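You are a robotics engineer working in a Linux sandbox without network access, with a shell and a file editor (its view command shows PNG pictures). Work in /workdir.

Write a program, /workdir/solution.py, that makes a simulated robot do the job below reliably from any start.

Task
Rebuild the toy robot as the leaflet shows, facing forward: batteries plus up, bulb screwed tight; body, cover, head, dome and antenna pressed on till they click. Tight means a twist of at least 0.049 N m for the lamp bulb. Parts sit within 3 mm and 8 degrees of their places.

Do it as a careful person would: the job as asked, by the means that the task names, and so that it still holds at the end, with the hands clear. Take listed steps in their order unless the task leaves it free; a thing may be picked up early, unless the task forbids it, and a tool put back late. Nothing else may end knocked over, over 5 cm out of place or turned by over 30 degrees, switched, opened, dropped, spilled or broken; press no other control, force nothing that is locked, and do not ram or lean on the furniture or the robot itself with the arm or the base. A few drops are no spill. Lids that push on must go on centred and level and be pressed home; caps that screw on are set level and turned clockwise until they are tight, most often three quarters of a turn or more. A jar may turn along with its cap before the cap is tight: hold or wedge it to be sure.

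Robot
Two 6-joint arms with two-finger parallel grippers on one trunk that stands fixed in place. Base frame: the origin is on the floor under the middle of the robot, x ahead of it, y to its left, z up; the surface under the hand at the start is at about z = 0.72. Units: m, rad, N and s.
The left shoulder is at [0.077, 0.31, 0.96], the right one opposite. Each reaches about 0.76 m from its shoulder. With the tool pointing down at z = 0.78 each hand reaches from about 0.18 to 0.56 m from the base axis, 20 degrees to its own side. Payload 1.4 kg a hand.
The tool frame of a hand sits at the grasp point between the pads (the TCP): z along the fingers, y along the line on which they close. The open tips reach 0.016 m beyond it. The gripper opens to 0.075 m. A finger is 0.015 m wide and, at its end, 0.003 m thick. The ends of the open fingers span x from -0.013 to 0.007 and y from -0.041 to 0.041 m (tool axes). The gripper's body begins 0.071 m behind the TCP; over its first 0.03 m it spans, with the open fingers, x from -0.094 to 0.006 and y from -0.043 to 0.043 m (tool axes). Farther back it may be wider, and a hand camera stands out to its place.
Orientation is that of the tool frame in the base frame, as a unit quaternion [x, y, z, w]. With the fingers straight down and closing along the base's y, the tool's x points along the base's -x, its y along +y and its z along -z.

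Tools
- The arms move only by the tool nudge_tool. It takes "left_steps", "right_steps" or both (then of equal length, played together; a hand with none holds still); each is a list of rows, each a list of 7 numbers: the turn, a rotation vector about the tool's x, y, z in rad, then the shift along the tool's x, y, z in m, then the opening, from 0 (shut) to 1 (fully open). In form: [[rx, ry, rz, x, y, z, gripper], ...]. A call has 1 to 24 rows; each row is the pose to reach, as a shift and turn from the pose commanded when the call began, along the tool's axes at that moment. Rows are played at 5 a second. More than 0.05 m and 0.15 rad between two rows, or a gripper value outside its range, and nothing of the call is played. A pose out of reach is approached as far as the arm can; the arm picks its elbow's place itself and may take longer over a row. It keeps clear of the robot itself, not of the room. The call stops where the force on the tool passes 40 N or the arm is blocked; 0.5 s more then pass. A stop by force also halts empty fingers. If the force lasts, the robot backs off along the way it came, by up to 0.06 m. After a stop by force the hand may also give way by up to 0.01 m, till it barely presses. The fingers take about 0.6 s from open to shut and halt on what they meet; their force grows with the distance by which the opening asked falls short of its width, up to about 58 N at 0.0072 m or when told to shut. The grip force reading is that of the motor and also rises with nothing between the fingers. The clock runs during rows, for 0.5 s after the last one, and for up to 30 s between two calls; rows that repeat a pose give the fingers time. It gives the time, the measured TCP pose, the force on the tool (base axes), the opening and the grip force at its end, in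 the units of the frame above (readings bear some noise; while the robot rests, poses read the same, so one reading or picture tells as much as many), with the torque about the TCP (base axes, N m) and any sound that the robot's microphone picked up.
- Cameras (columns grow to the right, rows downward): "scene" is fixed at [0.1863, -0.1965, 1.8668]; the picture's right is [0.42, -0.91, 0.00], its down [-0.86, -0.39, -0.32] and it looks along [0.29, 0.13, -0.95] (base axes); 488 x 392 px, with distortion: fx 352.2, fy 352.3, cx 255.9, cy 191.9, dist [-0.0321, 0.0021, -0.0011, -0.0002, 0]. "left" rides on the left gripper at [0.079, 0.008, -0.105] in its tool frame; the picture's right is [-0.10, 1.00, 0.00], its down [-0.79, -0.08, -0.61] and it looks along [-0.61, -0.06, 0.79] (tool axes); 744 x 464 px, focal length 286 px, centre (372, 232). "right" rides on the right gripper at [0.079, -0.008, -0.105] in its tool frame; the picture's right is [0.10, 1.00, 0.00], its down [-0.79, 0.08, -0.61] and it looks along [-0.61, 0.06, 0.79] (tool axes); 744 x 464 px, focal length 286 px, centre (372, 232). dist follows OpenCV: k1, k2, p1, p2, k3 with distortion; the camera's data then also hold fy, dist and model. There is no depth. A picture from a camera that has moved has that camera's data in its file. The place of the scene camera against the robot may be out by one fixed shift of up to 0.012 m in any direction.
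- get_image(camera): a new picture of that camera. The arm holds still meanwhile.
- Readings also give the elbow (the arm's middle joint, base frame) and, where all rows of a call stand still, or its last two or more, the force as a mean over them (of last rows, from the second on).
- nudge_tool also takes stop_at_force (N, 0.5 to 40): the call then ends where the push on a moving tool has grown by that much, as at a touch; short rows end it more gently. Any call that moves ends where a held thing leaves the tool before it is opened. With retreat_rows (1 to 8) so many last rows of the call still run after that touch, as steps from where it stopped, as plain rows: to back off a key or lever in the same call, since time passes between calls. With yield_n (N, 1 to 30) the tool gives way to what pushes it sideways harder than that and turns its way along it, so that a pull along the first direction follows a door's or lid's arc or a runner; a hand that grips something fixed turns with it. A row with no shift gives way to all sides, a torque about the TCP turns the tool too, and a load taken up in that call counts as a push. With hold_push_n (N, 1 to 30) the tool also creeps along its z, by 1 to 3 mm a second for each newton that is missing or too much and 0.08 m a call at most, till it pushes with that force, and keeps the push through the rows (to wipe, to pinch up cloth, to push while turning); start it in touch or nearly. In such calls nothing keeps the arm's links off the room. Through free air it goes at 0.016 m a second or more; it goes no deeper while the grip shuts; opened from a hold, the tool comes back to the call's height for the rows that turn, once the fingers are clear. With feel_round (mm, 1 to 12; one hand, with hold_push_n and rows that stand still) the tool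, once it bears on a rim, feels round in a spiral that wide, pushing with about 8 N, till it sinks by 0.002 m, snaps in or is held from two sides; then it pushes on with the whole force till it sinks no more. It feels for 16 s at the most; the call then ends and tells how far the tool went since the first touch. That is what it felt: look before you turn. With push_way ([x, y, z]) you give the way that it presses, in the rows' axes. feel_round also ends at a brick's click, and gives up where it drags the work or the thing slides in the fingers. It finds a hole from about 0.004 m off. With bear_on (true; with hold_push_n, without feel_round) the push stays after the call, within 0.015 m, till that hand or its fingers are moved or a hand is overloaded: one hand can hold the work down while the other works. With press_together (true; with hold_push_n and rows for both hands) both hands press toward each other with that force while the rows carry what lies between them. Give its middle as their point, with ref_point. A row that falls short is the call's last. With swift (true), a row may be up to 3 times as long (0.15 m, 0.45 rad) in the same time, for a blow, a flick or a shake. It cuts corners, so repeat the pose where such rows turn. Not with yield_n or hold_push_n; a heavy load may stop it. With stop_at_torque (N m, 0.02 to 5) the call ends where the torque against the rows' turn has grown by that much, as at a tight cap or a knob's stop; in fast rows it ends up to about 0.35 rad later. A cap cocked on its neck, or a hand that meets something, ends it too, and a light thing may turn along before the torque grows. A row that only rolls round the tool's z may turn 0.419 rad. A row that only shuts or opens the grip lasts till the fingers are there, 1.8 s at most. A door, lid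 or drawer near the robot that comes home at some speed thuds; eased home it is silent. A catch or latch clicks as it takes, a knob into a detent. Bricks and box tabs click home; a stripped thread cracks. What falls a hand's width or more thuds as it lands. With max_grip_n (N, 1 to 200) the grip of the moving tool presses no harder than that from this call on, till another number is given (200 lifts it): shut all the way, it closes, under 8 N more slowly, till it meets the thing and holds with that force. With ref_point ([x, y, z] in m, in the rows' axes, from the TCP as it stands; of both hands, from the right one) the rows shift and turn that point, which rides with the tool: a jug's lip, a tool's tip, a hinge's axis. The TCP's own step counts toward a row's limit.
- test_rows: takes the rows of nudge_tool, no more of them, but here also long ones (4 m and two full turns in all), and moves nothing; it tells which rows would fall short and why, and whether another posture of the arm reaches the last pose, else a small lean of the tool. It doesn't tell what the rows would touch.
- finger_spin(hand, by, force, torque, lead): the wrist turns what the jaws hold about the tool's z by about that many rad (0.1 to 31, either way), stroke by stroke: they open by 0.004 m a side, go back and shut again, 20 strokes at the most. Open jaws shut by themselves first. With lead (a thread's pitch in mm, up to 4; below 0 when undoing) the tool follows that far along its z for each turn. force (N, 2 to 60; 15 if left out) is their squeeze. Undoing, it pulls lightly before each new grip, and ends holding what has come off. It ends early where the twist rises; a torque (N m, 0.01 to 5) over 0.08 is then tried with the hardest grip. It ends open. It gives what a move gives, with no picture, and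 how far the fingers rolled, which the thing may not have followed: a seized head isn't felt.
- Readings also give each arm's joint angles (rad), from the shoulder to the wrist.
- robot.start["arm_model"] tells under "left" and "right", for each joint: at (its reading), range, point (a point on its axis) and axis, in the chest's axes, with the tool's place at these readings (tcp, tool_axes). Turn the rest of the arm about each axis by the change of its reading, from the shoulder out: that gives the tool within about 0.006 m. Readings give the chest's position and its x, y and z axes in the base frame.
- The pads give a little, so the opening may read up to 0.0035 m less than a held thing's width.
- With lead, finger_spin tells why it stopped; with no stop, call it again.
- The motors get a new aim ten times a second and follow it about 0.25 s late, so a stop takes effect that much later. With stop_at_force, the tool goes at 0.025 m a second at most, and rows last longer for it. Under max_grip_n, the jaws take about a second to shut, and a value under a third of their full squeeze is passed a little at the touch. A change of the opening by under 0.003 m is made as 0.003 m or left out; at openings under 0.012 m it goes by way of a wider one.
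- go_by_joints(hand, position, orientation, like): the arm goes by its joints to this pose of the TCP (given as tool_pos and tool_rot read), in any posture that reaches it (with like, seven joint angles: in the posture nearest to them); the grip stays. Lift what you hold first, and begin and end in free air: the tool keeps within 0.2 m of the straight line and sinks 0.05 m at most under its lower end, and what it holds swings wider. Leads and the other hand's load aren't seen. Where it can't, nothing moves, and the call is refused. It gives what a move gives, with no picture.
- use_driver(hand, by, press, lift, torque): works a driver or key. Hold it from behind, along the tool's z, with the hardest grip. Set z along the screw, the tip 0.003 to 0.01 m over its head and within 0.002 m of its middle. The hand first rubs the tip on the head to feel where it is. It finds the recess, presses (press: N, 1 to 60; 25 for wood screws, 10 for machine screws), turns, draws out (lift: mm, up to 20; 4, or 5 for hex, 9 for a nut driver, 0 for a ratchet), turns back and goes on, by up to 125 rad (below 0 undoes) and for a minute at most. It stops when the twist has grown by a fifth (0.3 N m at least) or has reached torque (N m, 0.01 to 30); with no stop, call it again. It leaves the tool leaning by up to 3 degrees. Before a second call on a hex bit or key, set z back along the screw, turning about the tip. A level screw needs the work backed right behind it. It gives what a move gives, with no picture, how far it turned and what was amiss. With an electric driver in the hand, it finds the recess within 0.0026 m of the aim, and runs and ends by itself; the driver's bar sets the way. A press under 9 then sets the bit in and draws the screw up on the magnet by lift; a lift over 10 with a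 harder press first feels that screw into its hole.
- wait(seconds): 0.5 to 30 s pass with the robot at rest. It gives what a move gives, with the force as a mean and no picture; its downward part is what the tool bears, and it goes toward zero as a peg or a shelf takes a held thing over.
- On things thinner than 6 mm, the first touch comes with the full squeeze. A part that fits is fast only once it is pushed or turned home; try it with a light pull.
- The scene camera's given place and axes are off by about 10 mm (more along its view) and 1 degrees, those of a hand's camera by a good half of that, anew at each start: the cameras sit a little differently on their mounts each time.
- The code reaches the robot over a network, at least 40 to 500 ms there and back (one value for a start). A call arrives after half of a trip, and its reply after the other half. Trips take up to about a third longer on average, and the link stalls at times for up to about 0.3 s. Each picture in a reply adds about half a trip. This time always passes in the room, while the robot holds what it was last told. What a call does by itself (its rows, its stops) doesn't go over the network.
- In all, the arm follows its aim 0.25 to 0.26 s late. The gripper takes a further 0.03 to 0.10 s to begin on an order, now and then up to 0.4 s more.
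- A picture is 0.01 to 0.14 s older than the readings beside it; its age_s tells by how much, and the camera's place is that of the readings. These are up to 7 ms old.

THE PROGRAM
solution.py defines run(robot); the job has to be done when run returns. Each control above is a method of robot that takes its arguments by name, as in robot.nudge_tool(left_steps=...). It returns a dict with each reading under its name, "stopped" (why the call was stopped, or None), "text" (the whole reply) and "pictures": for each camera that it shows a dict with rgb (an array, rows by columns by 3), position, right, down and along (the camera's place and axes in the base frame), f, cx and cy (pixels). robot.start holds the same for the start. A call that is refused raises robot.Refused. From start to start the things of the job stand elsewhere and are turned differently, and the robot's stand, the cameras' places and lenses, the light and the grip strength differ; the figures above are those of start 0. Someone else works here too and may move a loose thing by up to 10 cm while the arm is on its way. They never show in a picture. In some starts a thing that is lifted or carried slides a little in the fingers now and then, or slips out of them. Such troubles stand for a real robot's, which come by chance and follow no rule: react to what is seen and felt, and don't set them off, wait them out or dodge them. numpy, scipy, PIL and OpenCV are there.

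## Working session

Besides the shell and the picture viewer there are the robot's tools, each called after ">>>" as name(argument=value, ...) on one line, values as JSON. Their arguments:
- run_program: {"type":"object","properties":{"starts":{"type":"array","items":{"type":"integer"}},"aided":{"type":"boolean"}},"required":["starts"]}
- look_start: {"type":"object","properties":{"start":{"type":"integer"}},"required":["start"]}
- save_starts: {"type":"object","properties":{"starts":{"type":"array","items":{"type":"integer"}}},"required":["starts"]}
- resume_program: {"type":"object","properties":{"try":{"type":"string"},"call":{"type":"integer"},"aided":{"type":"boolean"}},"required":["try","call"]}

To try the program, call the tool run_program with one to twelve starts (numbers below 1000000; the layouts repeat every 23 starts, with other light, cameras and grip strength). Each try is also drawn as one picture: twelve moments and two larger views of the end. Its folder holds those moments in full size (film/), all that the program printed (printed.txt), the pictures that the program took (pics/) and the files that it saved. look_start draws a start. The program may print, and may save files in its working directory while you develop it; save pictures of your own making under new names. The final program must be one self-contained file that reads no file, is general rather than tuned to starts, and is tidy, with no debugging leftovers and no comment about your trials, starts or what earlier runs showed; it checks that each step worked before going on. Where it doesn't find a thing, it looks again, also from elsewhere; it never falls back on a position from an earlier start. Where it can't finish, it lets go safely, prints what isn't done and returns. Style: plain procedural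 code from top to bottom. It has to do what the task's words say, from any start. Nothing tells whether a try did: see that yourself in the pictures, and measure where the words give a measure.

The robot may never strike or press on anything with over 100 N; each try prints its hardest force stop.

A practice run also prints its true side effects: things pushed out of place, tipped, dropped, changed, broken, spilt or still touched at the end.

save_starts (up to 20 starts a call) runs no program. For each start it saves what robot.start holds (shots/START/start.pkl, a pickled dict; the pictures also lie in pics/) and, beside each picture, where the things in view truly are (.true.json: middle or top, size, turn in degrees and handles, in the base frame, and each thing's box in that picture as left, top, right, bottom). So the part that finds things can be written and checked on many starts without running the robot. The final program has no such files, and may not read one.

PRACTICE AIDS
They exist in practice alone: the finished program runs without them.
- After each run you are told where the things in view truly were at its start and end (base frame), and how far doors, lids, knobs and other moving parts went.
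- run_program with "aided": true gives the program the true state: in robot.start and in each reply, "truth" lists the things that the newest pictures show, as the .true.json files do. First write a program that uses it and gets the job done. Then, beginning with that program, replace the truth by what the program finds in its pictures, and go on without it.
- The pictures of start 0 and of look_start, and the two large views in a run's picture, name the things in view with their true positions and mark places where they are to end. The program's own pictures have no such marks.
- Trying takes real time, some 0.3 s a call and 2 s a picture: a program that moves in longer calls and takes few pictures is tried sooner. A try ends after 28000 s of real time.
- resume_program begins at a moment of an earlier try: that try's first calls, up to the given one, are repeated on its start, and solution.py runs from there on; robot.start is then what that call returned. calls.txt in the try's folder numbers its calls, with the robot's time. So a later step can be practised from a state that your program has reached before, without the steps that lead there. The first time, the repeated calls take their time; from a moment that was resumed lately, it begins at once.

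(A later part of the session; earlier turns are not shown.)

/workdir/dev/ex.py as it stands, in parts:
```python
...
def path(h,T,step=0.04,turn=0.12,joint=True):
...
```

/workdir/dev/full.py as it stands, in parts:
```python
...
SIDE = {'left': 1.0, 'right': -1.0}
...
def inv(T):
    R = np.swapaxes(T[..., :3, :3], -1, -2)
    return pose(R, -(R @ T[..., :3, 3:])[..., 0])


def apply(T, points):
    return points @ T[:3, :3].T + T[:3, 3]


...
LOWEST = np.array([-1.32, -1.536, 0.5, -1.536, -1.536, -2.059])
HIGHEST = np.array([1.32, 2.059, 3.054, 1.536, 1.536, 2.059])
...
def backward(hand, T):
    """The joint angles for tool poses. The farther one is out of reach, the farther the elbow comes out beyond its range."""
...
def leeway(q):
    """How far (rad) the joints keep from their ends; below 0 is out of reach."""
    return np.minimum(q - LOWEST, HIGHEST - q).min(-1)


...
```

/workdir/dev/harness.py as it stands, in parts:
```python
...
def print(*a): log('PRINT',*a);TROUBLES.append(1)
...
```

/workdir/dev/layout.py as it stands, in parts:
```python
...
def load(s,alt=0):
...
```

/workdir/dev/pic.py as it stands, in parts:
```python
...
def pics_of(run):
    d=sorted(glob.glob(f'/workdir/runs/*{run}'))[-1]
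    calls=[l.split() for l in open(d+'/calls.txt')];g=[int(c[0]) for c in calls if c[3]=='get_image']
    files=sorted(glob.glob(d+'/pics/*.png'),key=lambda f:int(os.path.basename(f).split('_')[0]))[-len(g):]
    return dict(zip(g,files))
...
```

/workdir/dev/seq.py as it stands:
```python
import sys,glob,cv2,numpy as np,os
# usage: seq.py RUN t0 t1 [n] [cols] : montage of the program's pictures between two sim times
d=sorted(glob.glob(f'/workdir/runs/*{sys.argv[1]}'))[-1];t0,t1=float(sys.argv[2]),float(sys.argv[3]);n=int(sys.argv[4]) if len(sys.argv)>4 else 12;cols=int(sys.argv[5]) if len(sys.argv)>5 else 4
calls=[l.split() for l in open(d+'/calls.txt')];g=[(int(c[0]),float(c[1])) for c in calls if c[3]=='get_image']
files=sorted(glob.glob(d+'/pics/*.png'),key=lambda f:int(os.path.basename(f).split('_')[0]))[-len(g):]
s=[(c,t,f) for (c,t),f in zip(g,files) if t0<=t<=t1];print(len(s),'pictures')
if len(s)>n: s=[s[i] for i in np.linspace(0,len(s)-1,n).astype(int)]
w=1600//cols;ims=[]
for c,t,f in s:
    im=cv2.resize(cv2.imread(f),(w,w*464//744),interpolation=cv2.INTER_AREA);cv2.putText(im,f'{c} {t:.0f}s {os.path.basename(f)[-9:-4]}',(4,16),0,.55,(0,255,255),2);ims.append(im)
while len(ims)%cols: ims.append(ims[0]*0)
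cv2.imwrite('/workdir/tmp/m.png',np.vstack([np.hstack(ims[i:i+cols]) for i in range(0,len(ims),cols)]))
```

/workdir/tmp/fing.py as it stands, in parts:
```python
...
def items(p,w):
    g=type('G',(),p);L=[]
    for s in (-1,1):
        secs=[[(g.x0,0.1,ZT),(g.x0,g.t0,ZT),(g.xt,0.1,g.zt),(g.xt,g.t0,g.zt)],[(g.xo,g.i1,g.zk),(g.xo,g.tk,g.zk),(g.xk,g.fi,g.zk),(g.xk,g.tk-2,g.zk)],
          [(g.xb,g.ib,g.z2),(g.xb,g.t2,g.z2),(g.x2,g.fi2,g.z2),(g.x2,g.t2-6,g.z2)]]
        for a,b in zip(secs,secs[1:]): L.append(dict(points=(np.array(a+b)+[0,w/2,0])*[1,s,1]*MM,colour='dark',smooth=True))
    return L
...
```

```bash
cd /workdir; cat src/f_motion.py; awk '$1>820 && $1<860' runs/031_start214/calls.txt | awk '{printf "%s:%s:%s ",$1,$2,substr($4,1,5)}'; for r in runs/03[01]_start2*; do echo $r $(grep -c go_by $r/calls.txt) $(grep go_by $r/calls.txt | awk '{printf "%s@%s ",$1,$2}'); done
```

```text
# ---------------------------------------------------------------- Moving soft arms

STIFFNESS = np.array([80, 80, 80, 10, 10, 10.0])                # N m / rad
FRICTION = np.array([5.5, 7, 4.5, 9, 9.5, 9]) * 1e-3            # how far an unloaded joint trails its aim as it slides
JUMP = np.array([1.2, 3, 3, 1.8, 1.8, 2]) * 1e-3                # how far off a short slide may end
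CREEPING = np.array([0.055, 0.01, 0.025, 0.05, 0.035, 0.05])    # the share of a smaller lead that a joint makes up in a second
WEIGHTS = dict(base=5, body=1.4, cover=0.6, head=0.6, leg=0.45, battery=0.23, arm=0.25)  # N
SLIDES = np.array(list(itertools.product((False, True), repeat=6)))
ROW_TIME = 0.2


def leads(hand, q):
    """How far the aim must lead each joint to bear the weights, and how much farther to make it slide."""
    load = [(WEIGHTS.get(kind_of(name), 0.1), 6, apply(frames[name]['pose'], shape(name)['middle'])) for name in riding(hand)]
    own, load = own_weight(q), own_weight(q, load)
    return arms[hand]['bias'] - (0.04 * own + load) / STIFFNESS, FRICTION + np.abs(own + load) * [0, 0.14, 0.14, 0.07, 0.07, 0] / STIFFNESS


def at_rest(hand):
    """The aim that leaves the joints unstrained where they stand."""
    return arms[hand]['q'] + leads(hand, arms[hand]['q'])[0]


def rows_for(hand, aims):
    steps = inv(forward(hand, arms[hand]['aim'])) @ forward(hand, np.array(aims))
    return [untwist(step).tolist() + [float(np.clip(arms[hand]['opening'] / (75 * MM), 0, 1))] for step in steps]


def play(hand, aims, opening=None, **options):
    """Plays joint aims as rows. After a stop the arm is eased where it stands."""
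    arm = arms[hand]
    arm['opening'] = arm['opening'] if opening is None else min(opening, 75 * MM)
    aims, rows = np.clip(aims, LOWEST - [0, 0, 0.1, 0, 0, 0], HIGHEST), []
    for a, b in zip([arm['aim'], *aims], aims):
        step = inv(forward(hand, a)) @ forward(hand, b)
        rows += list(np.linspace(a, b, int(max(np.linalg.norm(step[:3, 3]) / 0.044, angle_of(step) / 0.135)) + 2)[1:])
    for first in range(0, len(rows), 24):
        reply = now['robot'].nudge_tool(**{hand + '_steps': rows_for(hand, rows[first:first + 24])}, **options)
        take_in(reply)
        arm['aim'] = rows[:first + 24][-1]
        if reply['stopped'] or 'out of reach' in reply['text']:
            ease(hand)
            raise RuntimeError(f'the {hand} arm was stopped ({reply["stopped"] or "out of reach"})')


def ease(hand):
    """Sets the arm's aim to where it stands."""
    arms[hand]['aim'] = np.clip(at_rest(hand), LOWEST - [0, 0, 0.1, 0, 0, 0], HIGHEST)
    T = forward(hand, arms[hand]['aim'])
    try:
        take_in(now['robot'].go_by_joints(hand=hand, position=T[:3, 3].tolist(), orientation=Rotation.from_matrix(T[:3, :3]).as_quat().tolist(),
                                          like=list(now['reply'][hand + '_joint angles'])))
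    except now['robot'].Refused:
        print(f'The {hand} arm could not be eased.')


def follow(hand, way, opening=None, **options):
    """Leads the joints along a way by as much as they trail, and leaves them unstrained at its end."""
    arm, (bearing, friction) = arms[hand], leads(hand, way)
    steps, sense = np.diff([arm['q'], *way], axis=0), [np.zeros(6)]
    for step in steps:
        sense.append(np.clip(sense[-1] + step / 0.003, -1, 1))
    aims = way + bearing + friction * sense[1:]
    play(hand, [*aims, aims[-1], aims[-1], way[-1] + bearing[-1]], opening, **options)
    return np.abs(steps[-5:].sum(0)) > 0.02


def glide(hand, T, pace=0.008, opening=None, **options):
    """Moves the tool in a straight line, by so much a row."""
    start = where(hand)
    change = untwist(inv(start) @ T)
    count = int(max(np.linalg.norm(change[3:]), 0.1 * np.linalg.norm(change[:3])) / pace) + 2
    way = joints_for(hand, np.array([start @ twist(change * (k + 1) / count) for k in range(count)]))
    if leeway(way).min() < -0.02:
        raise RuntimeError(f'a pose is out of the {hand} arm\'s reach')
    follow(hand, way, opening, **options)


def passable(hand, way, then):
    """Asks the robot whether an arm could go this way, and then the other arm that, without meeting each other or its body."""
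    way, other = way[np.linspace(len(way) - 1, 0, min(len(way), 20)).astype(int)[::-1]], OTHER[hand]
    rows = {hand + '_steps': rows_for(hand, [*way] + [way[-1]] * len(then)), other + '_steps': rows_for(other, [arms[other]['aim']] * len(way) + [*then])}
    return 'would meet' not in now['robot'].test_rows(**rows)['text']


def go(hand, goal, opening=None, beside=None):
    """Takes the arm to these joint angles by a clear way, slowly where that is narrow.

    The other arm makes room if it must, unless it is to stay and to go on through the joint angles given as beside.
    """
    arm, other = arms[hand], OTHER[hand]
    if opening is not None and abs(opening - arm['opening']) > 2 * MM and not riding(hand):
        set_jaws(hand, opening)
    found = find_way(hand, goal, 0.018) or find_way(hand, goal, 0.011)
    if found is None or not passable(hand, found[0], beside or []):
        if beside is None and travel_of(arms[other]['q'], home(other)) > 0.03:
            go(other, home(other), beside=[])
            return go(hand, goal, beside=[])
        raise RuntimeError(f'the {hand} arm has no clear way')
    way = np.vstack([arm['q'], found[0]])
    pace = np.minimum(np.clip(1.4 * found[1], 0.01, 0.04), 0.007 + 0.7 * travel_of(way[1:], goal))
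    rows = np.r_[0, np.cumsum(travel_of(way[1:], way[:-1]) / pace)]
    times = np.linspace(0, rows[-1], int(rows[-1]) + 2)[1:]
    slid = follow(hand, np.array([np.interp(times, rows, joint) for joint in way.T]).T)
    if np.abs(arm['q'] - goal).max() > 0.06:
        ease(hand)
        raise RuntimeError(f'the {hand} arm fell short')
    arm.update(bias=arm['bias'] + 0.08 * slid * np.clip(goal - arm['q'], -0.008, 0.008), drag=np.zeros((2, 6)),
               trail=[*arm['trail'][-8:], *way[::len(way) // 8 + 1]])


def home(hand):
    return backward(hand, shift([0.29, 0.4 * SIDE[hand], 0.97]) @ DOWN)


def claim(hand, *tools):
    """Notes where a hand is about to work, and sends the other arm home if that stands close to there."""
    q, other = joints_for(hand, np.array(tools)), OTHER[hand]
    now.update(trying=[(hand, q[0])], worker=hand)
    if gap_to_arm(other, arms[other]['q'], all_balls(hand, q)).min() < 0.028:
        go(other, home(other), beside=[])


def set_jaws(hand, opening, **options):
    play(hand, [arms[hand]['aim']], opening, **options)


def relax(hand):
    """Takes the strain off the joints where they stand. After a click it bears down a little, so as not to pull the catch open."""
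    give = point_rates(hand, TIPS)[5] / STIFFNESS
    play(hand, np.linspace(arms[hand]['aim'], at_rest(hand) - 3.0 * give * now['clicked'], 9 if now['clicked'] else 4)[1:])


def point_rates(hand, point):
    """How each joint turns the tool and shifts one of its points, in the room's axes."""
    q = arms[hand]['q']
    return adjoint(inv(pose(where(hand)[:3, :3].T, point))) @ jacobian(hand, q + joint_error(hand, q))


def miss_of(hand, T, point):
    """The turn and the shift of one of the tool's points that are still to be made, in the room's axes."""
    tool = where(hand)
    return np.r_[untwist(T @ inv(tool))[:3], apply(T, point) - apply(tool, point)]


def inch(hand, miss, rates):
    """Makes up a small miss by sliding as few joints as will do; the others creep, with leads too small to make them jump."""
    arm, (bearing, friction) = arms[hand], leads(hand, arms[hand]['q'])
    counts = np.where(SLIDES.any(1), 7, 18)
    reach = np.where(SLIDES, 0.03, 0.6 * friction * CREEPING * ROW_TIME * counts[:, None])
    scaled = rates * reach[:, None]
    pulls = np.linalg.inv(np.eye(6) + scaled @ np.swapaxes(scaled, 1, 2)) @ miss
    best = np.argmin(pulls @ miss + SLIDES @ np.sum((rates * JUMP) ** 2, 0))
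    step, slides, count, start = reach[best] * (pulls[best] @ scaled[best]), SLIDES[best], counts[best], arm['q']
    way, share = ((step > 0).astype(int), np.arange(6)), CREEPING * ROW_TIME * count
    trail = friction + arm['drag'][way]
    lead = np.where(slides, trail, np.minimum(1.5 * np.abs(step) / share, 0.6 * trail)) * np.sign(step)
    step = np.where(slides, step, lead * share)
    aims = start + bearing + lead + np.outer(np.minimum(np.arange(count) / (count - 4), 1), step)
    play(hand, [*aims, start + bearing + step])
    slid = slides | ((arm['q'] - start - step) * np.sign(step) > 0.002)
    arm['drag'][way] = np.where(slid, np.clip((aims[-1] - bearing - arm['q']) * np.sign(step) - friction, -0.005, 0.008), arm['drag'][way])


def bring(hand, T, point, degrees, millimetres, tries=5):
    """Brings the tool and one of its points this near to a pose."""
    weight = 1 / np.sqrt(np.diag(spread(degrees, millimetres)))
    if np.linalg.norm(miss_of(hand, T, point)[3:]) > 0.007:
        glide(hand, T, 0.005)
    for _ in range(tries):
        if np.linalg.norm(weight * miss_of(hand, T, point)) > 1:
            inch(hand, weight * miss_of(hand, T, point), weight[:, None] * point_rates(hand, point))


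def dip(hand, point, depth):
    """Lowers or raises a point of the tool by the shoulder alone. The other joints stick, so it keeps its line."""
    only, step = np.eye(6)[1], -depth / point_rates(hand, point)[5, 1]
    lead = at_rest(hand) + only * np.sign(step) * (leads(hand, arms[hand]['q'])[1] + arms[hand]['drag'][int(step > 0)])
    play(hand, [lead + only * step * share for share in (0, 0.25, 0.5, 0.75, 1, 1, 1)] + [at_rest(hand) + only * step])


def press(hand, point, force, sway=0.0):
    """Bears straight down with a point of the tool, each joint leading by as much as it will give, and may sway round (both in N)."""
    give, friction = point_rates(hand, point)[3:] / STIFFNESS, leads(hand, arms[hand]['q'])[1]
    aim = at_rest(hand) - force * give[2] - friction * np.tanh(force * give[2] / 0.015)
    sides = sway * np.array([(np.cos(a), np.sin(a)) for a in np.arange(12) * np.pi / 5]) @ give[:2]
    circle = aim + sides + FRICTION * np.tanh(sides / 0.004) if sway else []
    play(hand, [*np.linspace(arms[hand]['aim'], aim, 5)[1:], *circle, aim, aim])


def push_along(hand, goal, way):
    """Pushes with the fingertips along a way to a pose, a little harder each time that they stick."""
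    force, before = 0.5, np.inf
    for _ in range(22):
        left = miss_of(hand, goal, TIPS_END)[3:] @ way
        if left < 3 * MM:
            break
        force, before = min(force + (before - left < 3.5 * MM), 12), left
        q = joints_for(hand, shift(-way * max(left - 8 * MM, 0)) @ goal)
        (bearing, friction), lead = leads(hand, q), force * way @ point_rates(hand, TIPS_END)[3:] / STIFFNESS
        aim = q + bearing + lead + friction * np.tanh((q - arms[hand]['q'] + lead) / 0.006)
        play(hand, [*np.linspace(arms[hand]['aim'], aim, 4)[1:], aim])
    relax(hand)
821:1742.1:get_i 822:1742.6:get_i 823:1745.7:nudge 824:1748.0:nudge 825:1749.5:nudge 826:1750.6:go_by 827:1751.8:nudge 828:1756.0:nudge 829:1756.2:get_i 830:1756.6:get_i 831:1759.7:nudge 832:1762.1:nudge 833:1764.9:nudge 834:1765.2:get_i 835:1765.7:get_i 836:1766.8:test_ 837:1771.8:nudge 838:1773.0:nudge 839:1773.2:test_ 840:1778.2:nudge 841:1778.5:get_i 842:1781.0:nudge 843:1783.6:nudge 844:1785.8:nudge 845:1788.0:nudge 846:1789.1:go_by 847:1790.2:nudge 848:1794.4:nudge 849:1794.7:get_i 850:1795.1:get_i 851:1798.3:nudge 852:1800.7:nudge 853:1802.9:nudge 854:1809.2:nudge 855:1810.3:go_by 856:1811.6:nudge 857:1811.9:get_i 858:1812.3:get_i 859:1813.5:test_ runs/030_start200 2 818@1456.7 826@1468.3
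runs/030_start201 2 757@1416.8 765@1429.3
runs/030_start202 2 774@1427.2 782@1440.2
runs/030_start203 2 1000@2216.5 1007@2229.6
runs/030_start204 2 760@1424.0 768@1436.9
runs/030_start205 2 836@1642.6 843@1654.8
runs/030_start206 2 793@1434.5 800@1449.2
runs/030_start207 2 753@1367.7 762@1383.1
runs/030_start208 3 590@1003.2 849@1521.8 858@1536.1
runs/030_start209 2 788@1554.7 796@1567.6
runs/030_start210 2 792@1456.1 799@1465.9
runs/030_start211 2 803@1734.8 812@1753.2
runs/031_start212 2 763@1465.0 771@1477.8
runs/031_start213 2 717@1409.9 726@1429.2
runs/031_start214 6 769@1615.3 794@1677.3 810@1714.2 826@1750.6 846@1789.1 855@1810.3
runs/031_start215 6 187@320.2 400@746.0 839@1621.5 862@1676.7 957@1908.1 966@1924.3
runs/031_start216 3 93@187.1 787@1852.5 796@1871.4
runs/031_start217 2 729@1376.1 738@1390.6
runs/031_start218 2 743@1390.4 752@1404.4
runs/031_start219 2 801@1658.4 810@1674.9
runs/031_start220 2 779@1513.1 786@1524.0
runs/031_start221 3 763@1479.2 791@1546.5 800@1561.4
runs/031_start222 5 291@635.4 781@1788.2 797@1827.5 811@1861.0 820@1879.0
runs/031_start223 3 174@334.4 816@1679.4 823@1690.3
```

```bash
cd /workdir; grep -n -i -E "twist_bulb|screw_tight" runs/026_start85/log.txt | cut -c1-190 | head -40; for r in runs/02[2346]_start*; do echo -n "$r: "; grep -E "twist_bulb:" $r/log.txt | sed -E 's/.*twist_bulb: (True|False).*/\1/' | cut -c1 | tr -d '\n'; echo; done
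```

```text
872:[761 1396s]  screw_tight 
880:[773 1430s]   twist_bulb: False T[0.03, 0.0, 0.03] grip 11.8 
884:[780 1448s]   twist_bulb: False T[0.01, 0.0, 0.05] grip 12.1 est [317, -42, 940] y-90 t1 true [315, -43, 940] y148 t0
887:[786 1465s]   twist_bulb: False T[0.01, 0.02, 0.04] grip 11.8 
890:[792 1480s]   twist_bulb: False T[0.03, 0.01, 0.04] grip 11.1 
893:[798 1495s]   twist_bulb: False T[0.04, 0.0, 0.04] grip 14.7 
896:[804 1511s]   twist_bulb: False T[0.0, 0.06, 0.02] grip 14.7 est [318, -42, 939] y-90 t1 true [315, -43, 939] y98 t0
899:[810 1527s]   twist_bulb: False T[0.02, 0.02, 0.07] grip 11.8 
902:[816 1543s]   twist_bulb: False T[0.02, 0.03, 0.08] grip 14.8 est [318, -42, 939] y-90 t1 true [315, -43, 938] y-107 t0
905:[822 1558s]   twist_bulb: False T[-0.02, 0.03, 0.05] grip 14.9 
908:[828 1574s]   twist_bulb: False T[0.0, 0.02, 0.02] grip 11.9 
912:[835 1588s]   twist_bulb: True T[0.04, -0.07, -0.02] grip 12.3 est [318, -42, 938] y-89 t1 true [315, -43, 937] y-55 t0
917:[844 1605s]   twist_bulb: True T[0.07, -0.12, 0.05] grip 14.1 
919:[846 1609s]  screw_tight: True
runs/022_start0: FFFFFFFFFFFTT
runs/022_start1: 
runs/022_start11: FFFFFFFFFFTT
runs/022_start17: FFFFFFFFFFT
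runs/022_start2: 
runs/022_start20: FFFFFFFFFFTT
runs/022_start21: 
runs/022_start3: FFFFFFFFFFTT
runs/022_start4: FFFFFFFFFFTT
runs/022_start5: 
runs/022_start6: 
runs/022_start9: FFFFFFFFFFTFTT
runs/023_start30: FFFFFFFFFFTFFTT
runs/023_start36: 
runs/023_start37: 
runs/023_start38: 
runs/023_start41: 
runs/023_start42: FFFFFFFFFFTT
runs/023_start45: 
runs/023_start47: FFFFFFFFFFFFFFTT
runs/023_start54: FFFFFFFFFFFTT
runs/023_start56: 
runs/023_start58: 
runs/023_start62: FFFFFFFFFFTT
runs/024_start40: FFFFFFFFFFFTT
runs/024_start46: FFFFFFFFFFTT
runs/024_start48: FFFFFFFFFFTT
runs/024_start49: FFFFFFFFFFFFTT
runs/024_start51: FFFFFFFFFFTT
runs/024_start52: FFFFFFFFFFTT
runs/024_start59: FFFFFFFFFFTFTFFTT
runs/024_start60: FFFFFFFFFFTT
runs/024_start66: 
runs/024_start67: FFFFFFFFFFTT
runs/024_start68: FFFFFFFFFFTT
runs/024_start81: FFFFFFFFFFTT
runs/026_start112: 
runs/026_start69: FFFFFFFFFFFTT
runs/026_start76: FFFFFFFFFFTT
runs/026_start77: FFFFFFFFFFTT
runs/026_start83: FFFFFFFFFFTT
runs/026_start84: FFFFFFFFFFTFTT
runs/026_start85: FFFFFFFFFFTT
runs/026_start86: FFFFFFFFFFFFTT
runs/026_start87: FFFFFFFFFFTT
runs/026_start89: 
runs/026_start90: FFFFFFFFFFTT
runs/026_start92: FFFFFFFFFFTT
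```

```bash
cd /workdir; export OMP_NUM_THREADS=1; cat > dev/t_bulb.py <<'E'
import pickle,sys,glob,numpy as np
for run in sys.argv[1:]:
    d=glob.glob(f'/workdir/runs/*{run}')[0];REC,SNAP=pickle.load(open(d+'/rec.pkl','rb'))
    print(run);n=0;last=None
    for r in REC:
        if r[1]=='nudge_tool' and 'stop_at_torque' in r[2]:
            n+=1
            if n>=10: print('  stroke',n,'call',r[0],r[3].get('stopped') and r[3]['stopped'][:60],[ (k,np.round(v,2).tolist()) for k,v in r[3].items() if k.endswith(('torque','finger_force')) and [x for x in r[2] if x.endswith('steps')][0][:4]==k[:4]])
        t=r[3].get('truth') if isinstance(r[3],dict) else None
        if t and n>=9 and n<30:
            s={x['name']:x for x in t}
            o=' '.join(f"{k[-4:]} {np.round(np.array(s[k]['centre'])*1e3,1)} {s[k].get('yaw_deg',s[k].get('turn'))}" for k in('lamp bulb','robot head','track base') if k in s)
            if 'bulb' in o and o!=last and r[0]<stop+12 if (stop:=max([q[0] for q in REC if q[1]=='nudge_tool' and 'stop_at_torque' in q[2]])) else 0: print('      ',r[0],o);last=o
E
python - <<'E'
import pickle
REC,SNAP=pickle.load(open('/workdir/runs/024_start59/rec.pkl','rb'))
r=[r for r in REC if r[1]=='get_image'][-50];print(len(r),r[0],r[1],r[2],{k:(v if k!='truth' else v[:1]) for k,v in r[3].items() if k in('truth','stopped')})
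E
python dev/t_bulb.py 024_start59 023_start30 026_start84 2>&1 | cut -c1-200
```

```text
6 843 get_image {'camera': 'left'} {'stopped': None, 'truth': [{'name': 'track base', 'centre': [0.307, -0.059, 0.767], 'size': [0.12, 0.116, 0.094], 'yaw': -96.0, 'tilt': 0, 'foot_top_z': [0.72, 0.814]}]}
024_start59
       805 bulb [307. -58. 938.] None head [307. -58. 912.] None base [307. -59. 767.] None
       806 bulb [307. -58. 938.] None head [307. -59. 912.] None base [307. -59. 767.] None
  stroke 10 call 811 None [('right_wrist_torque', [-0.01, 0.03, 0.08]), ('right_finger_force', 10.9)]
       811 bulb [308. -58. 937.] None head [307. -59. 912.] None base [307. -59. 767.] None
       816 bulb [307. -58. 937.] None head [307. -59. 912.] None base [307. -59. 767.] None
  stroke 11 call 817 stopped in row 16 (right hand): the torque grew by the amoun [('right_wrist_torque', [-0.07, 0.01, -0.12]), ('right_finger_force', 13.2)]
       817 bulb [307. -59. 937.] None head [307. -59. 912.] None base [307. -59. 767.] None
       825 bulb [308. -59. 937.] None head [308. -59. 912.] None base [307. -59. 767.] None
  stroke 12 call 826 None [('right_wrist_torque', [-0.05, 0.03, 0.12]), ('right_finger_force', 11.9)]
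       826 bulb [307. -59. 937.] None head [307. -59. 912.] None base [307. -59. 767.] None
  stroke 13 call 832 stopped in row 4 (right hand): the torque grew by the amount [('right_wrist_torque', [0.05, -0.04, -0.07]), ('right_finger_force', 14.2)]
       839 bulb [308. -59. 937.] None head [308. -59. 912.] None base [307. -59. 767.] None
  stroke 14 call 840 None [('right_wrist_torque', [-0.02, 0.01, 0.15]), ('right_finger_force', 12.1)]
       840 bulb [307. -59. 937.] None head [307. -59. 912.] None base [307. -59. 767.] None
       845 bulb [308. -59. 937.] None head [307. -59. 912.] None base [307. -59. 767.] None
  stroke 15 call 846 None [('right_wrist_torque', [-0.04, 0.0, 0.11]), ('right_finger_force', 8.7)]
       846 bulb [307. -59. 937.] None head [307. -59. 912.] None base [307. -59. 767.] None
  stroke 16 call 852 stopped in row 3 (right hand): the torque grew by the amount [('right_wrist_torque', [0.03, -0.04, -0.1]), ('right_finger_force', 14.1)]
  stroke 17 call 860 stopped in row 3 (right hand): the torque grew by the amount [('right_wrist_torque', [0.01, -0.04, -0.05]), ('right_finger_force', 14.9)]
023_start30
       786 bulb [315. -38. 938.] None head [316. -38. 912.] None base [316. -38. 767.] None
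       791 bulb [316. -39. 938.] None head [316. -38. 912.] None base [316. -38. 767.] None
  stroke 10 call 792 None [('right_wrist_torque', [0.03, 0.02, 0.09]), ('right_finger_force', 14.4)]
       792 bulb [315. -39. 938.] None head [316. -38. 912.] None base [316. -38. 767.] None
       797 bulb [315. -38. 937.] None head [316. -38. 912.] None base [316. -38. 767.] None
  stroke 11 call 798 stopped in row 13 (right hand): the torque grew by the amoun [('right_wrist_torque', [-0.02, 0.05, -0.12]), ('right_finger_force', 13.5)]
  stroke 12 call 806 None [('right_wrist_torque', [-0.03, -0.02, 0.07]), ('right_finger_force', 11.8)]
       806 bulb [316. -39. 937.] None head [316. -38. 912.] None base [316. -38. 767.] None
       812 bulb [316. -38. 937.] None head [316. -38. 912.] None base [316. -38. 767.] None
  stroke 13 call 813 None [('right_wrist_torque', [-0.03, -0.02, 0.14]), ('right_finger_force', 10.8)]
       813 bulb [316. -39. 937.] None head [316. -38. 912.] None base [316. -38. 767.] None
  stroke 14 call 820 stopped in row 9 (right hand): the torque grew by the amount [('right_wrist_torque', [-0.13, 0.03, -0.13]), ('right_finger_force', 14.9)]
       820 bulb [316. -39. 937.] None head [316. -39. 912.] None base [316. -38. 767.] None
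       822 bulb [316. -39. 937.] None head [316. -38. 912.] None base [316. -38. 767.] None
       827 bulb [315. -38. 937.] None head [316. -38. 912.] None base [316. -38. 767.] None
  stroke 15 call 828 stopped in row 14 (right hand): the torque grew by the amoun [('right_wrist_torque', [-0.03, 0.09, -0.14]), ('right_finger_force', 11.9)]
       828 bulb [315. -39. 937.] None head [316. -38. 912.] None base [316. -38. 767.] None
026_start84
       768 bulb [311. -49. 938.] None head [311. -50. 912.] None base [312. -50. 767.] None
       774 bulb [312. -49. 938.] None head [312. -50. 912.] None base [312. -50. 767.] None
  stroke 10 call 775 None [('right_wrist_torque', [0.01, -0.05, 0.03]), ('right_finger_force', 11.1)]
       775 bulb [312. -50. 937.] None head [312. -50. 912.] None base [312. -50. 767.] None
       780 bulb [311. -50. 937.] None head [311. -50. 912.] None base [312. -50. 767.] None
  stroke 11 call 781 stopped in row 13 (right hand): the torque grew by the amoun [('right_wrist_torque', [-0.06, 0.01, -0.11]), ('right_finger_force', 11.5)]
       781 bulb [312. -50. 937.] None head [312. -50. 912.] None base [312. -50. 767.] None
       788 bulb [311. -50. 937.] None head [311. -50. 912.] None base [312. -50. 767.] None
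  stroke 12 call 789 None [('right_wrist_torque', [-0.01, -0.02, 0.1]), ('right_finger_force', 14.0)]
       790 bulb [312. -50. 937.] None head [312. -50. 912.] None base [312. -50. 767.] None
       794 bulb [311. -50. 937.] None head [311. -50. 912.] None base [312. -50. 767.] None
  stroke 13 call 795 stopped in row 4 (right hand): the torque grew by the amount [('right_wrist_torque', [0.0, -0.06, -0.12]), ('right_finger_force', 11.7)]
       795 bulb [312. -50. 937.] None head [312. -50. 912.] None base [312. -50. 767.] None
       802 bulb [311. -50. 937.] None head [311. -50. 912.] None base [312. -50. 767.] None
  stroke 14 call 803 stopped in row 3 (right hand): the torque grew by the amount [('right_wrist_torque', [0.05, -0.05, -0.1]), ('right_finger_force', 11.5)]
       803 bulb [312. -50. 937.] None head [312. -50. 912.] None base [312. -50. 767.] None
```

```bash
cd /workdir; export OMP_NUM_THREADS=1; sed -i "s/s\[k\].get('yaw_deg',s\[k\].get('turn'))/s[k]['yaw']/" dev/t_bulb.py; python dev/t_bulb.py 024_start59 023_start30 026_start84 022_start9 026_start85 026_start76 026_start87 024_start46 2>&1 | sed -E 's/\[ ?[-0-9]+\. +[-0-9]+\. +([0-9]+)\.\]/z\1/g; s/\(right hand\): the torque grew by the amoun.?//; s/right_//g' | awk '!/stroke/{k=$2$4$5$7$8$10; if(k==p)next; p=k} {print}' | cut -c1-150
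```

```text
       805 bulb z938 -86.0 head z912 -98.0 base z767 -95.0
  stroke 10 call 811 None [('wrist_torque', [-0.01, 0.03, 0.08]), ('finger_force', 10.9)]
       811 bulb z937 172.0 head z912 -98.0 base z767 -95.0
  stroke 11 call 817 stopped in row 16 [('wrist_torque', [-0.07, 0.01, -0.12]), ('finger_force', 13.2)]
       817 bulb z937 113.0 head z912 -97.0 base z767 -95.0
       818 bulb z937 114.0 head z912 -97.0 base z767 -95.0
  stroke 12 call 826 None [('wrist_torque', [-0.05, 0.03, 0.12]), ('finger_force', 11.9)]
       826 bulb z937 110.0 head z912 -100.0 base z767 -96.0
       827 bulb z937 111.0 head z912 -99.0 base z767 -96.0
  stroke 13 call 832 stopped in row 4  [('wrist_torque', [0.05, -0.04, -0.07]), ('finger_force', 14.2)]
       832 bulb z937 112.0 head z912 -99.0 base z767 -96.0
       833 bulb z937 112.0 head z912 -98.0 base z767 -96.0
  stroke 14 call 840 None [('wrist_torque', [-0.02, 0.01, 0.15]), ('finger_force', 12.1)]
       840 bulb z937 110.0 head z912 -100.0 base z767 -96.0
       841 bulb z937 111.0 head z912 -99.0 base z767 -96.0
  stroke 15 call 846 None [('wrist_torque', [-0.04, 0.0, 0.11]), ('finger_force', 8.7)]
       846 bulb z937 110.0 head z912 -100.0 base z767 -96.0
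       847 bulb z937 111.0 head z912 -99.0 base z767 -96.0
  stroke 16 call 852 stopped in row 3  [('wrist_torque', [0.03, -0.04, -0.1]), ('finger_force', 14.1)]
       852 bulb z937 112.0 head z912 -98.0 base z767 -96.0
       853 bulb z937 113.0 head z912 -98.0 base z767 -96.0
  stroke 17 call 860 stopped in row 3  [('wrist_torque', [0.01, -0.04, -0.05]), ('finger_force', 14.9)]
       860 bulb z937 112.0 head z912 -99.0 base z767 -96.0
023_start30
       786 bulb z938 -124.0 head z912 -96.0 base z767 -93.0
       791 bulb z938 -124.0 head z912 -95.0 base z767 -93.0
  stroke 10 call 792 None [('wrist_torque', [0.03, 0.02, 0.09]), ('finger_force', 14.4)]
       792 bulb z938 134.0 head z912 -96.0 base z767 -93.0
  stroke 11 call 798 stopped in row 13 [('wrist_torque', [-0.02, 0.05, -0.12]), ('finger_force', 13.5)]
       798 bulb z937 75.0 head z912 -97.0 base z767 -93.0
       799 bulb z937 75.0 head z912 -96.0 base z767 -93.0
  stroke 12 call 806 None [('wrist_torque', [-0.03, -0.02, 0.07]), ('finger_force', 11.8)]
       806 bulb z937 73.0 head z912 -98.0 base z767 -93.0
       807 bulb z937 74.0 head z912 -98.0 base z767 -93.0
  stroke 13 call 813 None [('wrist_torque', [-0.03, -0.02, 0.14]), ('finger_force', 10.8)]
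       813 bulb z937 73.0 head z912 -98.0 base z767 -93.0
       814 bulb z937 74.0 head z912 -98.0 base z767 -93.0
  stroke 14 call 820 stopped in row 9  [('wrist_torque', [-0.13, 0.03, -0.13]), ('finger_force', 14.9)]
       820 bulb z937 76.0 head z912 -97.0 base z767 -93.0
       821 bulb z937 76.0 head z912 -96.0 base z767 -93.0
  stroke 15 call 828 stopped in row 14 [('wrist_torque', [-0.03, 0.09, -0.14]), ('finger_force', 11.9)]
       828 bulb z937 75.0 head z912 -97.0 base z767 -93.0
       829 bulb z937 76.0 head z912 -96.0 base z767 -93.0
026_start84
       768 bulb z938 24.0 head z912 -92.0 base z767 -91.0
  stroke 10 call 775 None [('wrist_torque', [0.01, -0.05, 0.03]), ('finger_force', 11.1)]
       775 bulb z937 -78.0 head z912 -92.0 base z767 -91.0
  stroke 11 call 781 stopped in row 13 [('wrist_torque', [-0.06, 0.01, -0.11]), ('finger_force', 11.5)]
       781 bulb z937 -140.0 head z912 -95.0 base z767 -91.0
       782 bulb z937 -140.0 head z912 -94.0 base z767 -91.0
  stroke 12 call 789 None [('wrist_torque', [-0.01, -0.02, 0.1]), ('finger_force', 14.0)]
       789 bulb z937 -142.0 head z912 -95.0 base z767 -91.0
       790 bulb z937 -141.0 head z912 -95.0 base z767 -91.0
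  stroke 13 call 795 stopped in row 4  [('wrist_torque', [0.0, -0.06, -0.12]), ('finger_force', 11.7)]
       795 bulb z937 -140.0 head z912 -94.0 base z767 -91.0
  stroke 14 call 803 stopped in row 3  [('wrist_torque', [0.05, -0.05, -0.1]), ('finger_force', 11.5)]
022_start9
       743 bulb z938 111.0 head z912 -95.0 base z767 -94.0
  stroke 10 call 751 None [('wrist_torque', [0.0, -0.08, 0.05]), ('finger_force', 11.5)]
       751 bulb z937 9.0 head z912 -95.0 base z767 -94.0
  stroke 11 call 758 stopped in row 10 [('wrist_torque', [-0.1, 0.1, -0.12]), ('finger_force', 13.2)]
       758 bulb z937 -49.0 head z912 -97.0 base z767 -94.0
  stroke 12 call 767 None [('wrist_torque', [-0.06, -0.04, 0.09]), ('finger_force', 10.7)]
       767 bulb z937 -53.0 head z912 -98.0 base z767 -94.0
       768 bulb z937 -52.0 head z912 -98.0 base z767 -94.0
       774 bulb z937 -52.0 head z912 -97.0 base z767 -94.0
  stroke 13 call 775 stopped in row 3  [('wrist_torque', [-0.08, 0.02, -0.14]), ('finger_force', 11.3)]
       775 bulb z937 -51.0 head z912 -97.0 base z767 -94.0
       776 bulb z937 -51.0 head z912 -96.0 base z767 -94.0
  stroke 14 call 784 stopped in row 3  [('wrist_torque', [-0.12, -0.05, -0.13]), ('finger_force', 13.9)]
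       785 bulb z937 -50.0 head z912 -96.0 base z767 -94.0
026_start85
       822 bulb z938 48.0 head z912 -93.0 base z767 -90.0
  stroke 10 call 828 None [('wrist_torque', [0.0, 0.02, 0.02]), ('finger_force', 11.9)]
       828 bulb z937 -55.0 head z912 -93.0 base z767 -90.0
  stroke 11 call 834 stopped in row 10 [('wrist_torque', [0.01, -0.11, -0.1]), ('finger_force', 12.2)]
       834 bulb z937 -109.0 head z912 -94.0 base z767 -90.0
  stroke 12 call 843 stopped in row 3  [('wrist_torque', [0.09, -0.08, -0.15]), ('finger_force', 14.3)]
       843 bulb z937 -113.0 head z912 -94.0 base z767 -90.0
       844 bulb z937 -112.0 head z912 -93.0 base z767 -90.0
026_start76
       727 bulb z938 -139.0 head z912 -94.0 base z767 -90.0
  stroke 10 call 733 None [('wrist_torque', [-0.03, -0.03, 0.09]), ('finger_force', 9.9)]
       733 bulb z938 118.0 head z912 -94.0 base z767 -90.0
       740 bulb z938 119.0 head z912 -94.0 base z767 -90.0
  stroke 11 call 741 stopped in row 12 [('wrist_torque', [-0.04, -0.01, -0.04]), ('finger_force', 11.9)]
       741 bulb z937 55.0 head z912 -95.0 base z767 -90.0
       744 bulb z937 56.0 head z912 -95.0 base z767 -90.0
       749 bulb z937 56.0 head z912 -94.0 base z767 -90.0
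  stroke 12 call 750 stopped in row 3  [('wrist_torque', [0.05, -0.06, -0.1]), ('finger_force', 13.8)]
       750 bulb z937 57.0 head z912 -93.0 base z767 -90.0
026_start87
       736 bulb z938 49.0 head z912 -93.0 base z767 -90.0
  stroke 10 call 742 None [('wrist_torque', [0.01, -0.01, 0.03]), ('finger_force', 10.6)]
       742 bulb z937 -53.0 head z912 -93.0 base z767 -90.0
  stroke 11 call 748 stopped in row 10 [('wrist_torque', [-0.07, 0.02, -0.07]), ('finger_force', 11.2)]
       748 bulb z937 -106.0 head z912 -94.0 base z767 -90.0
  stroke 12 call 756 stopped in row 3  [('wrist_torque', [0.03, -0.06, -0.09]), ('finger_force', 9.9)]
       756 bulb z937 -111.0 head z912 -93.0 base z767 -90.0
024_start46
       934 bulb z938 -141.0 head z912 -95.0 base z767 -93.0
  stroke 10 call 941 None [('wrist_torque', [0.03, 0.0, 0.04]), ('finger_force', 14.1)]
       941 bulb z937 117.0 head z912 -95.0 base z767 -93.0
  stroke 11 call 949 stopped in row 13 [('wrist_torque', [0.0, 0.08, -0.08]), ('finger_force', 14.4)]
       949 bulb z937 60.0 head z912 -95.0 base z767 -93.0
       950 bulb z937 61.0 head z912 -95.0 base z767 -93.0
       957 bulb z937 60.0 head z912 -95.0 base z767 -93.0
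  stroke 12 call 958 stopped in row 3  [('wrist_torque', [0.07, -0.01, -0.17]), ('finger_force', 14.1)]
       958 bulb z937 60.0 head z912 -96.0 base z767 -93.0
```

```bash
cd /workdir; export OMP_NUM_THREADS=1; grep -n "camera" src/d_world.py | head; cat > dev/t_214.py <<'E'
exec(open('/workdir/dev/st.py').read())
import json
sys.path.insert(0,'/workdir/dev');from pic import pics_of
np.set_printoptions(precision=3,suppress=True,linewidth=150)
P=pics_of('start214')
for c in (822,830,835,841,850,858):
    j=json.load(open(P[c][:-3]+'json'));h='left' if 'left' in P[c] else 'right';s=SIDE[h]
    eye=np.eye(4);eye[:3]=np.c_[j['right'],j['down'],j['along'],j['position']]
    M=np.eye(4);M[:3]=np.c_[[-.1*s,1,0],[-.79,-.08*s,-.61],[-.61,-.06*s,.79],[.079,.008*s,-.105]]
    for A in (eye,M): U,_,V=np.linalg.svd(A[:3,:3]);A[:3,:3]=U@V
    T=eye@inv(M);q=backward(h,T)
    print(c,h,'tips',apply(T,np.array([-.0015,0,.011]))*1e3,'z',T[:3,2],'x',T[:3,0],'q',q,'leeway',leeway(q))
print(LOWEST,HIGHEST)
E
python dev/t_214.py
```

```text
7:BLOCKS = ['stand'] + [f'{hand} {what}' for hand in SIDE for what in ('shoulder', 'camera', 'offset', 'sag', 'drift')] + FOAMS + PARTS
13:arms = {}    # for each hand: its joints as read and as aimed, its jaws, its camera's colour gains
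14:frames = {}  # for each thing, camera and shoulder: what it is on, and its pose there
61:        enter(hand + ' camera', hand, inv(forward(hand, q)) @ pose(axes @ more, picture['position']), spread(0.6, 5))
86:    """What a hand, camera or thing is on, and its pose there."""
104:    """The twist of a hand, camera or thing, in its own axes, for each number in the filter."""
822 right tips [312.386 -50.643 943.442] z [-0.035  0.004 -0.999] x [ 0.094 -0.996 -0.007] q [ 0.852  0.454  1.366  1.341 -0.029 -0.814] leeway 0.19457207646204377
830 right tips [311.394 -50.219 943.315] z [-0.034 -0.001 -0.999] x [ 0.052 -0.999 -0.001] q [ 0.853  0.462  1.356  1.347 -0.025 -0.77 ] leeway 0.1894458685310334
835 right tips [313.98  -49.388 978.543] z [-0.028  0.005 -1.   ] x [ 0.065 -0.998 -0.007] q [ 0.851  0.471  1.202  1.484 -0.025 -0.786] leeway 0.05232385170686982
841 left tips [314.521 -41.28  969.182] z [-0.003 -0.066 -0.998] x [-0.393 -0.918  0.062] q [-0.819  0.486  1.229  1.38   0.047 -1.987] leeway 0.07159742254027379
850 left tips [311.951 -43.654 940.888] z [-0.011 -0.059 -0.998] x [-0.4   -0.914  0.059] q [-0.827  0.494  1.329  1.282  0.048 -1.986] leeway 0.07312747179852708
858 left tips [334.387 -81.405 944.46 ] z [ 0.029 -0.158 -0.987] x [-0.826  0.553 -0.113] q [-0.892  0.966  0.492  1.542  0.077 -0.301] leeway -0.008484507561977384
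[-1.32  -1.536  0.5   -1.536 -1.536 -2.059] [1.32  2.059 3.054 1.536 1.536 2.059]
```

```bash
cd /workdir; python dev/seq.py start215 270 760 24 4; awk '$1>175 && $1<195' runs/031_start215/calls.txt | awk '{printf "%s:%s:%s ",$1,$2,substr($4,1,5)}'; echo;  awk '$1>388 && $1<410' runs/031_start215/calls.txt | awk '{printf "%s:%s:%s ",$1,$2,substr($4,1,5)}'
```

```text
59 pictures
176:304.8:nudge 177:306.2:nudge 178:307.6:nudge 179:309.0:nudge 180:310.4:nudge 181:311.8:nudge 182:313.2:nudge 183:314.6:nudge 184:316.1:nudge 185:317.5:nudge 186:319.4:nudge 187:320.2:go_by 188:322.8:nudge 189:322.9:test_ 190:327.4:nudge 191:327.6:test_ 192:333.0:nudge 193:335.5:nudge 194:335.6:get_i 
389:728.0:get_i 390:730.8:nudge 391:733.0:nudge 392:735.2:nudge 393:737.5:nudge 394:737.5:get_i 395:737.8:get_i 396:741.1:nudge 397:742.3:nudge 398:743.4:nudge 399:745.2:nudge 400:746.0:go_by 401:746.2:test_ 402:750.4:nudge 403:750.5:get_i 404:750.7:get_i 405:751.8:test_ 406:757.2:nudge 407:758.2:nudge 408:758.3:get_i 409:760.5:nudge 
```

View /workdir/tmp/m.png

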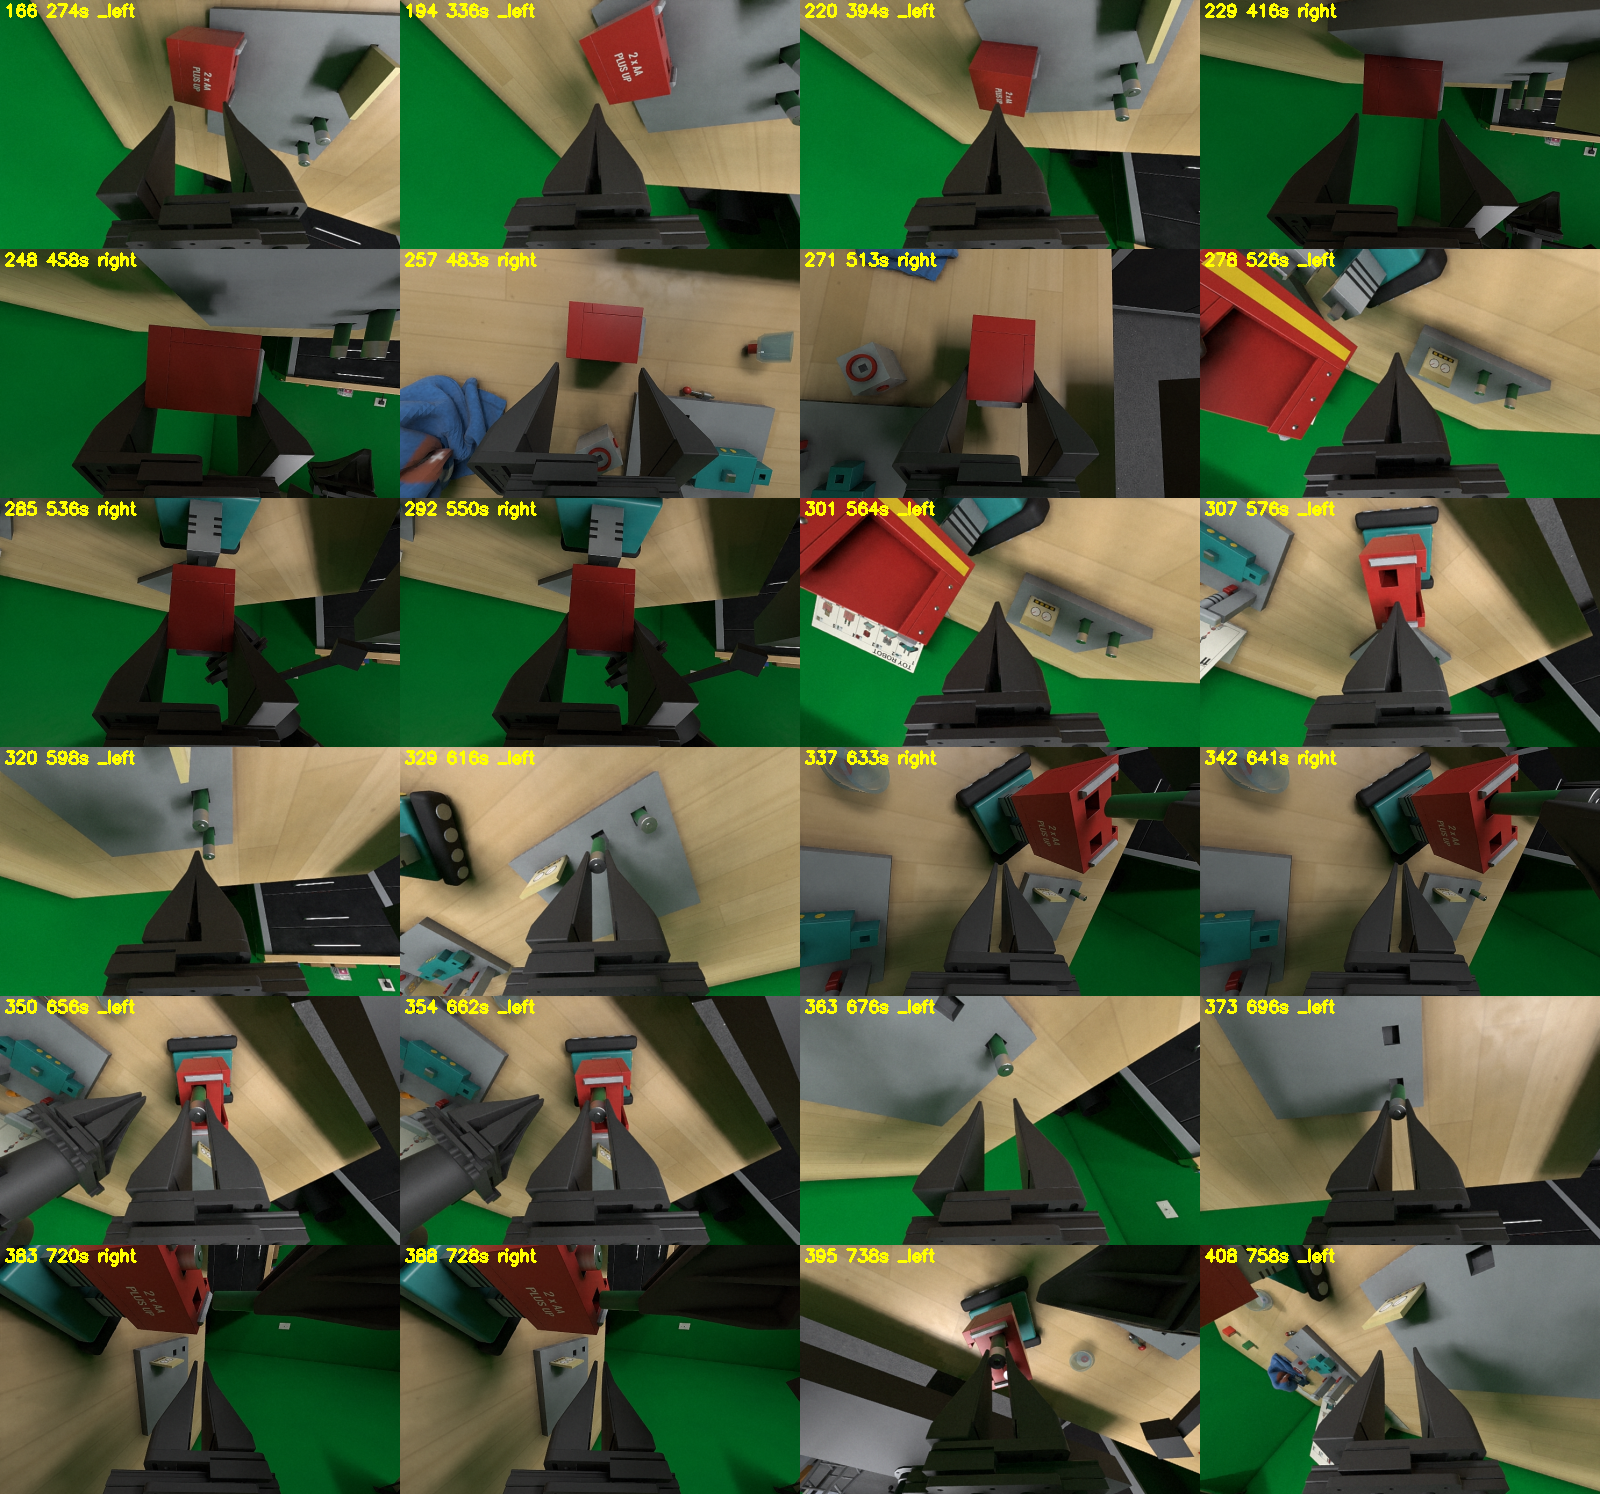

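```bash
cd /workdir; python dev/seq.py start218 70 200 8 4; cp tmp/m.png tmp/a.png; python dev/seq.py start223 300 520 16 4; python - <<'E'
import cv2,numpy as np
cv2.imwrite('/workdir/tmp/m.png',np.vstack([cv2.imread('/workdir/tmp/a.png'),cv2.imread('/workdir/tmp/m.png')]))
E
```

```text
17 pictures
23 pictures
```

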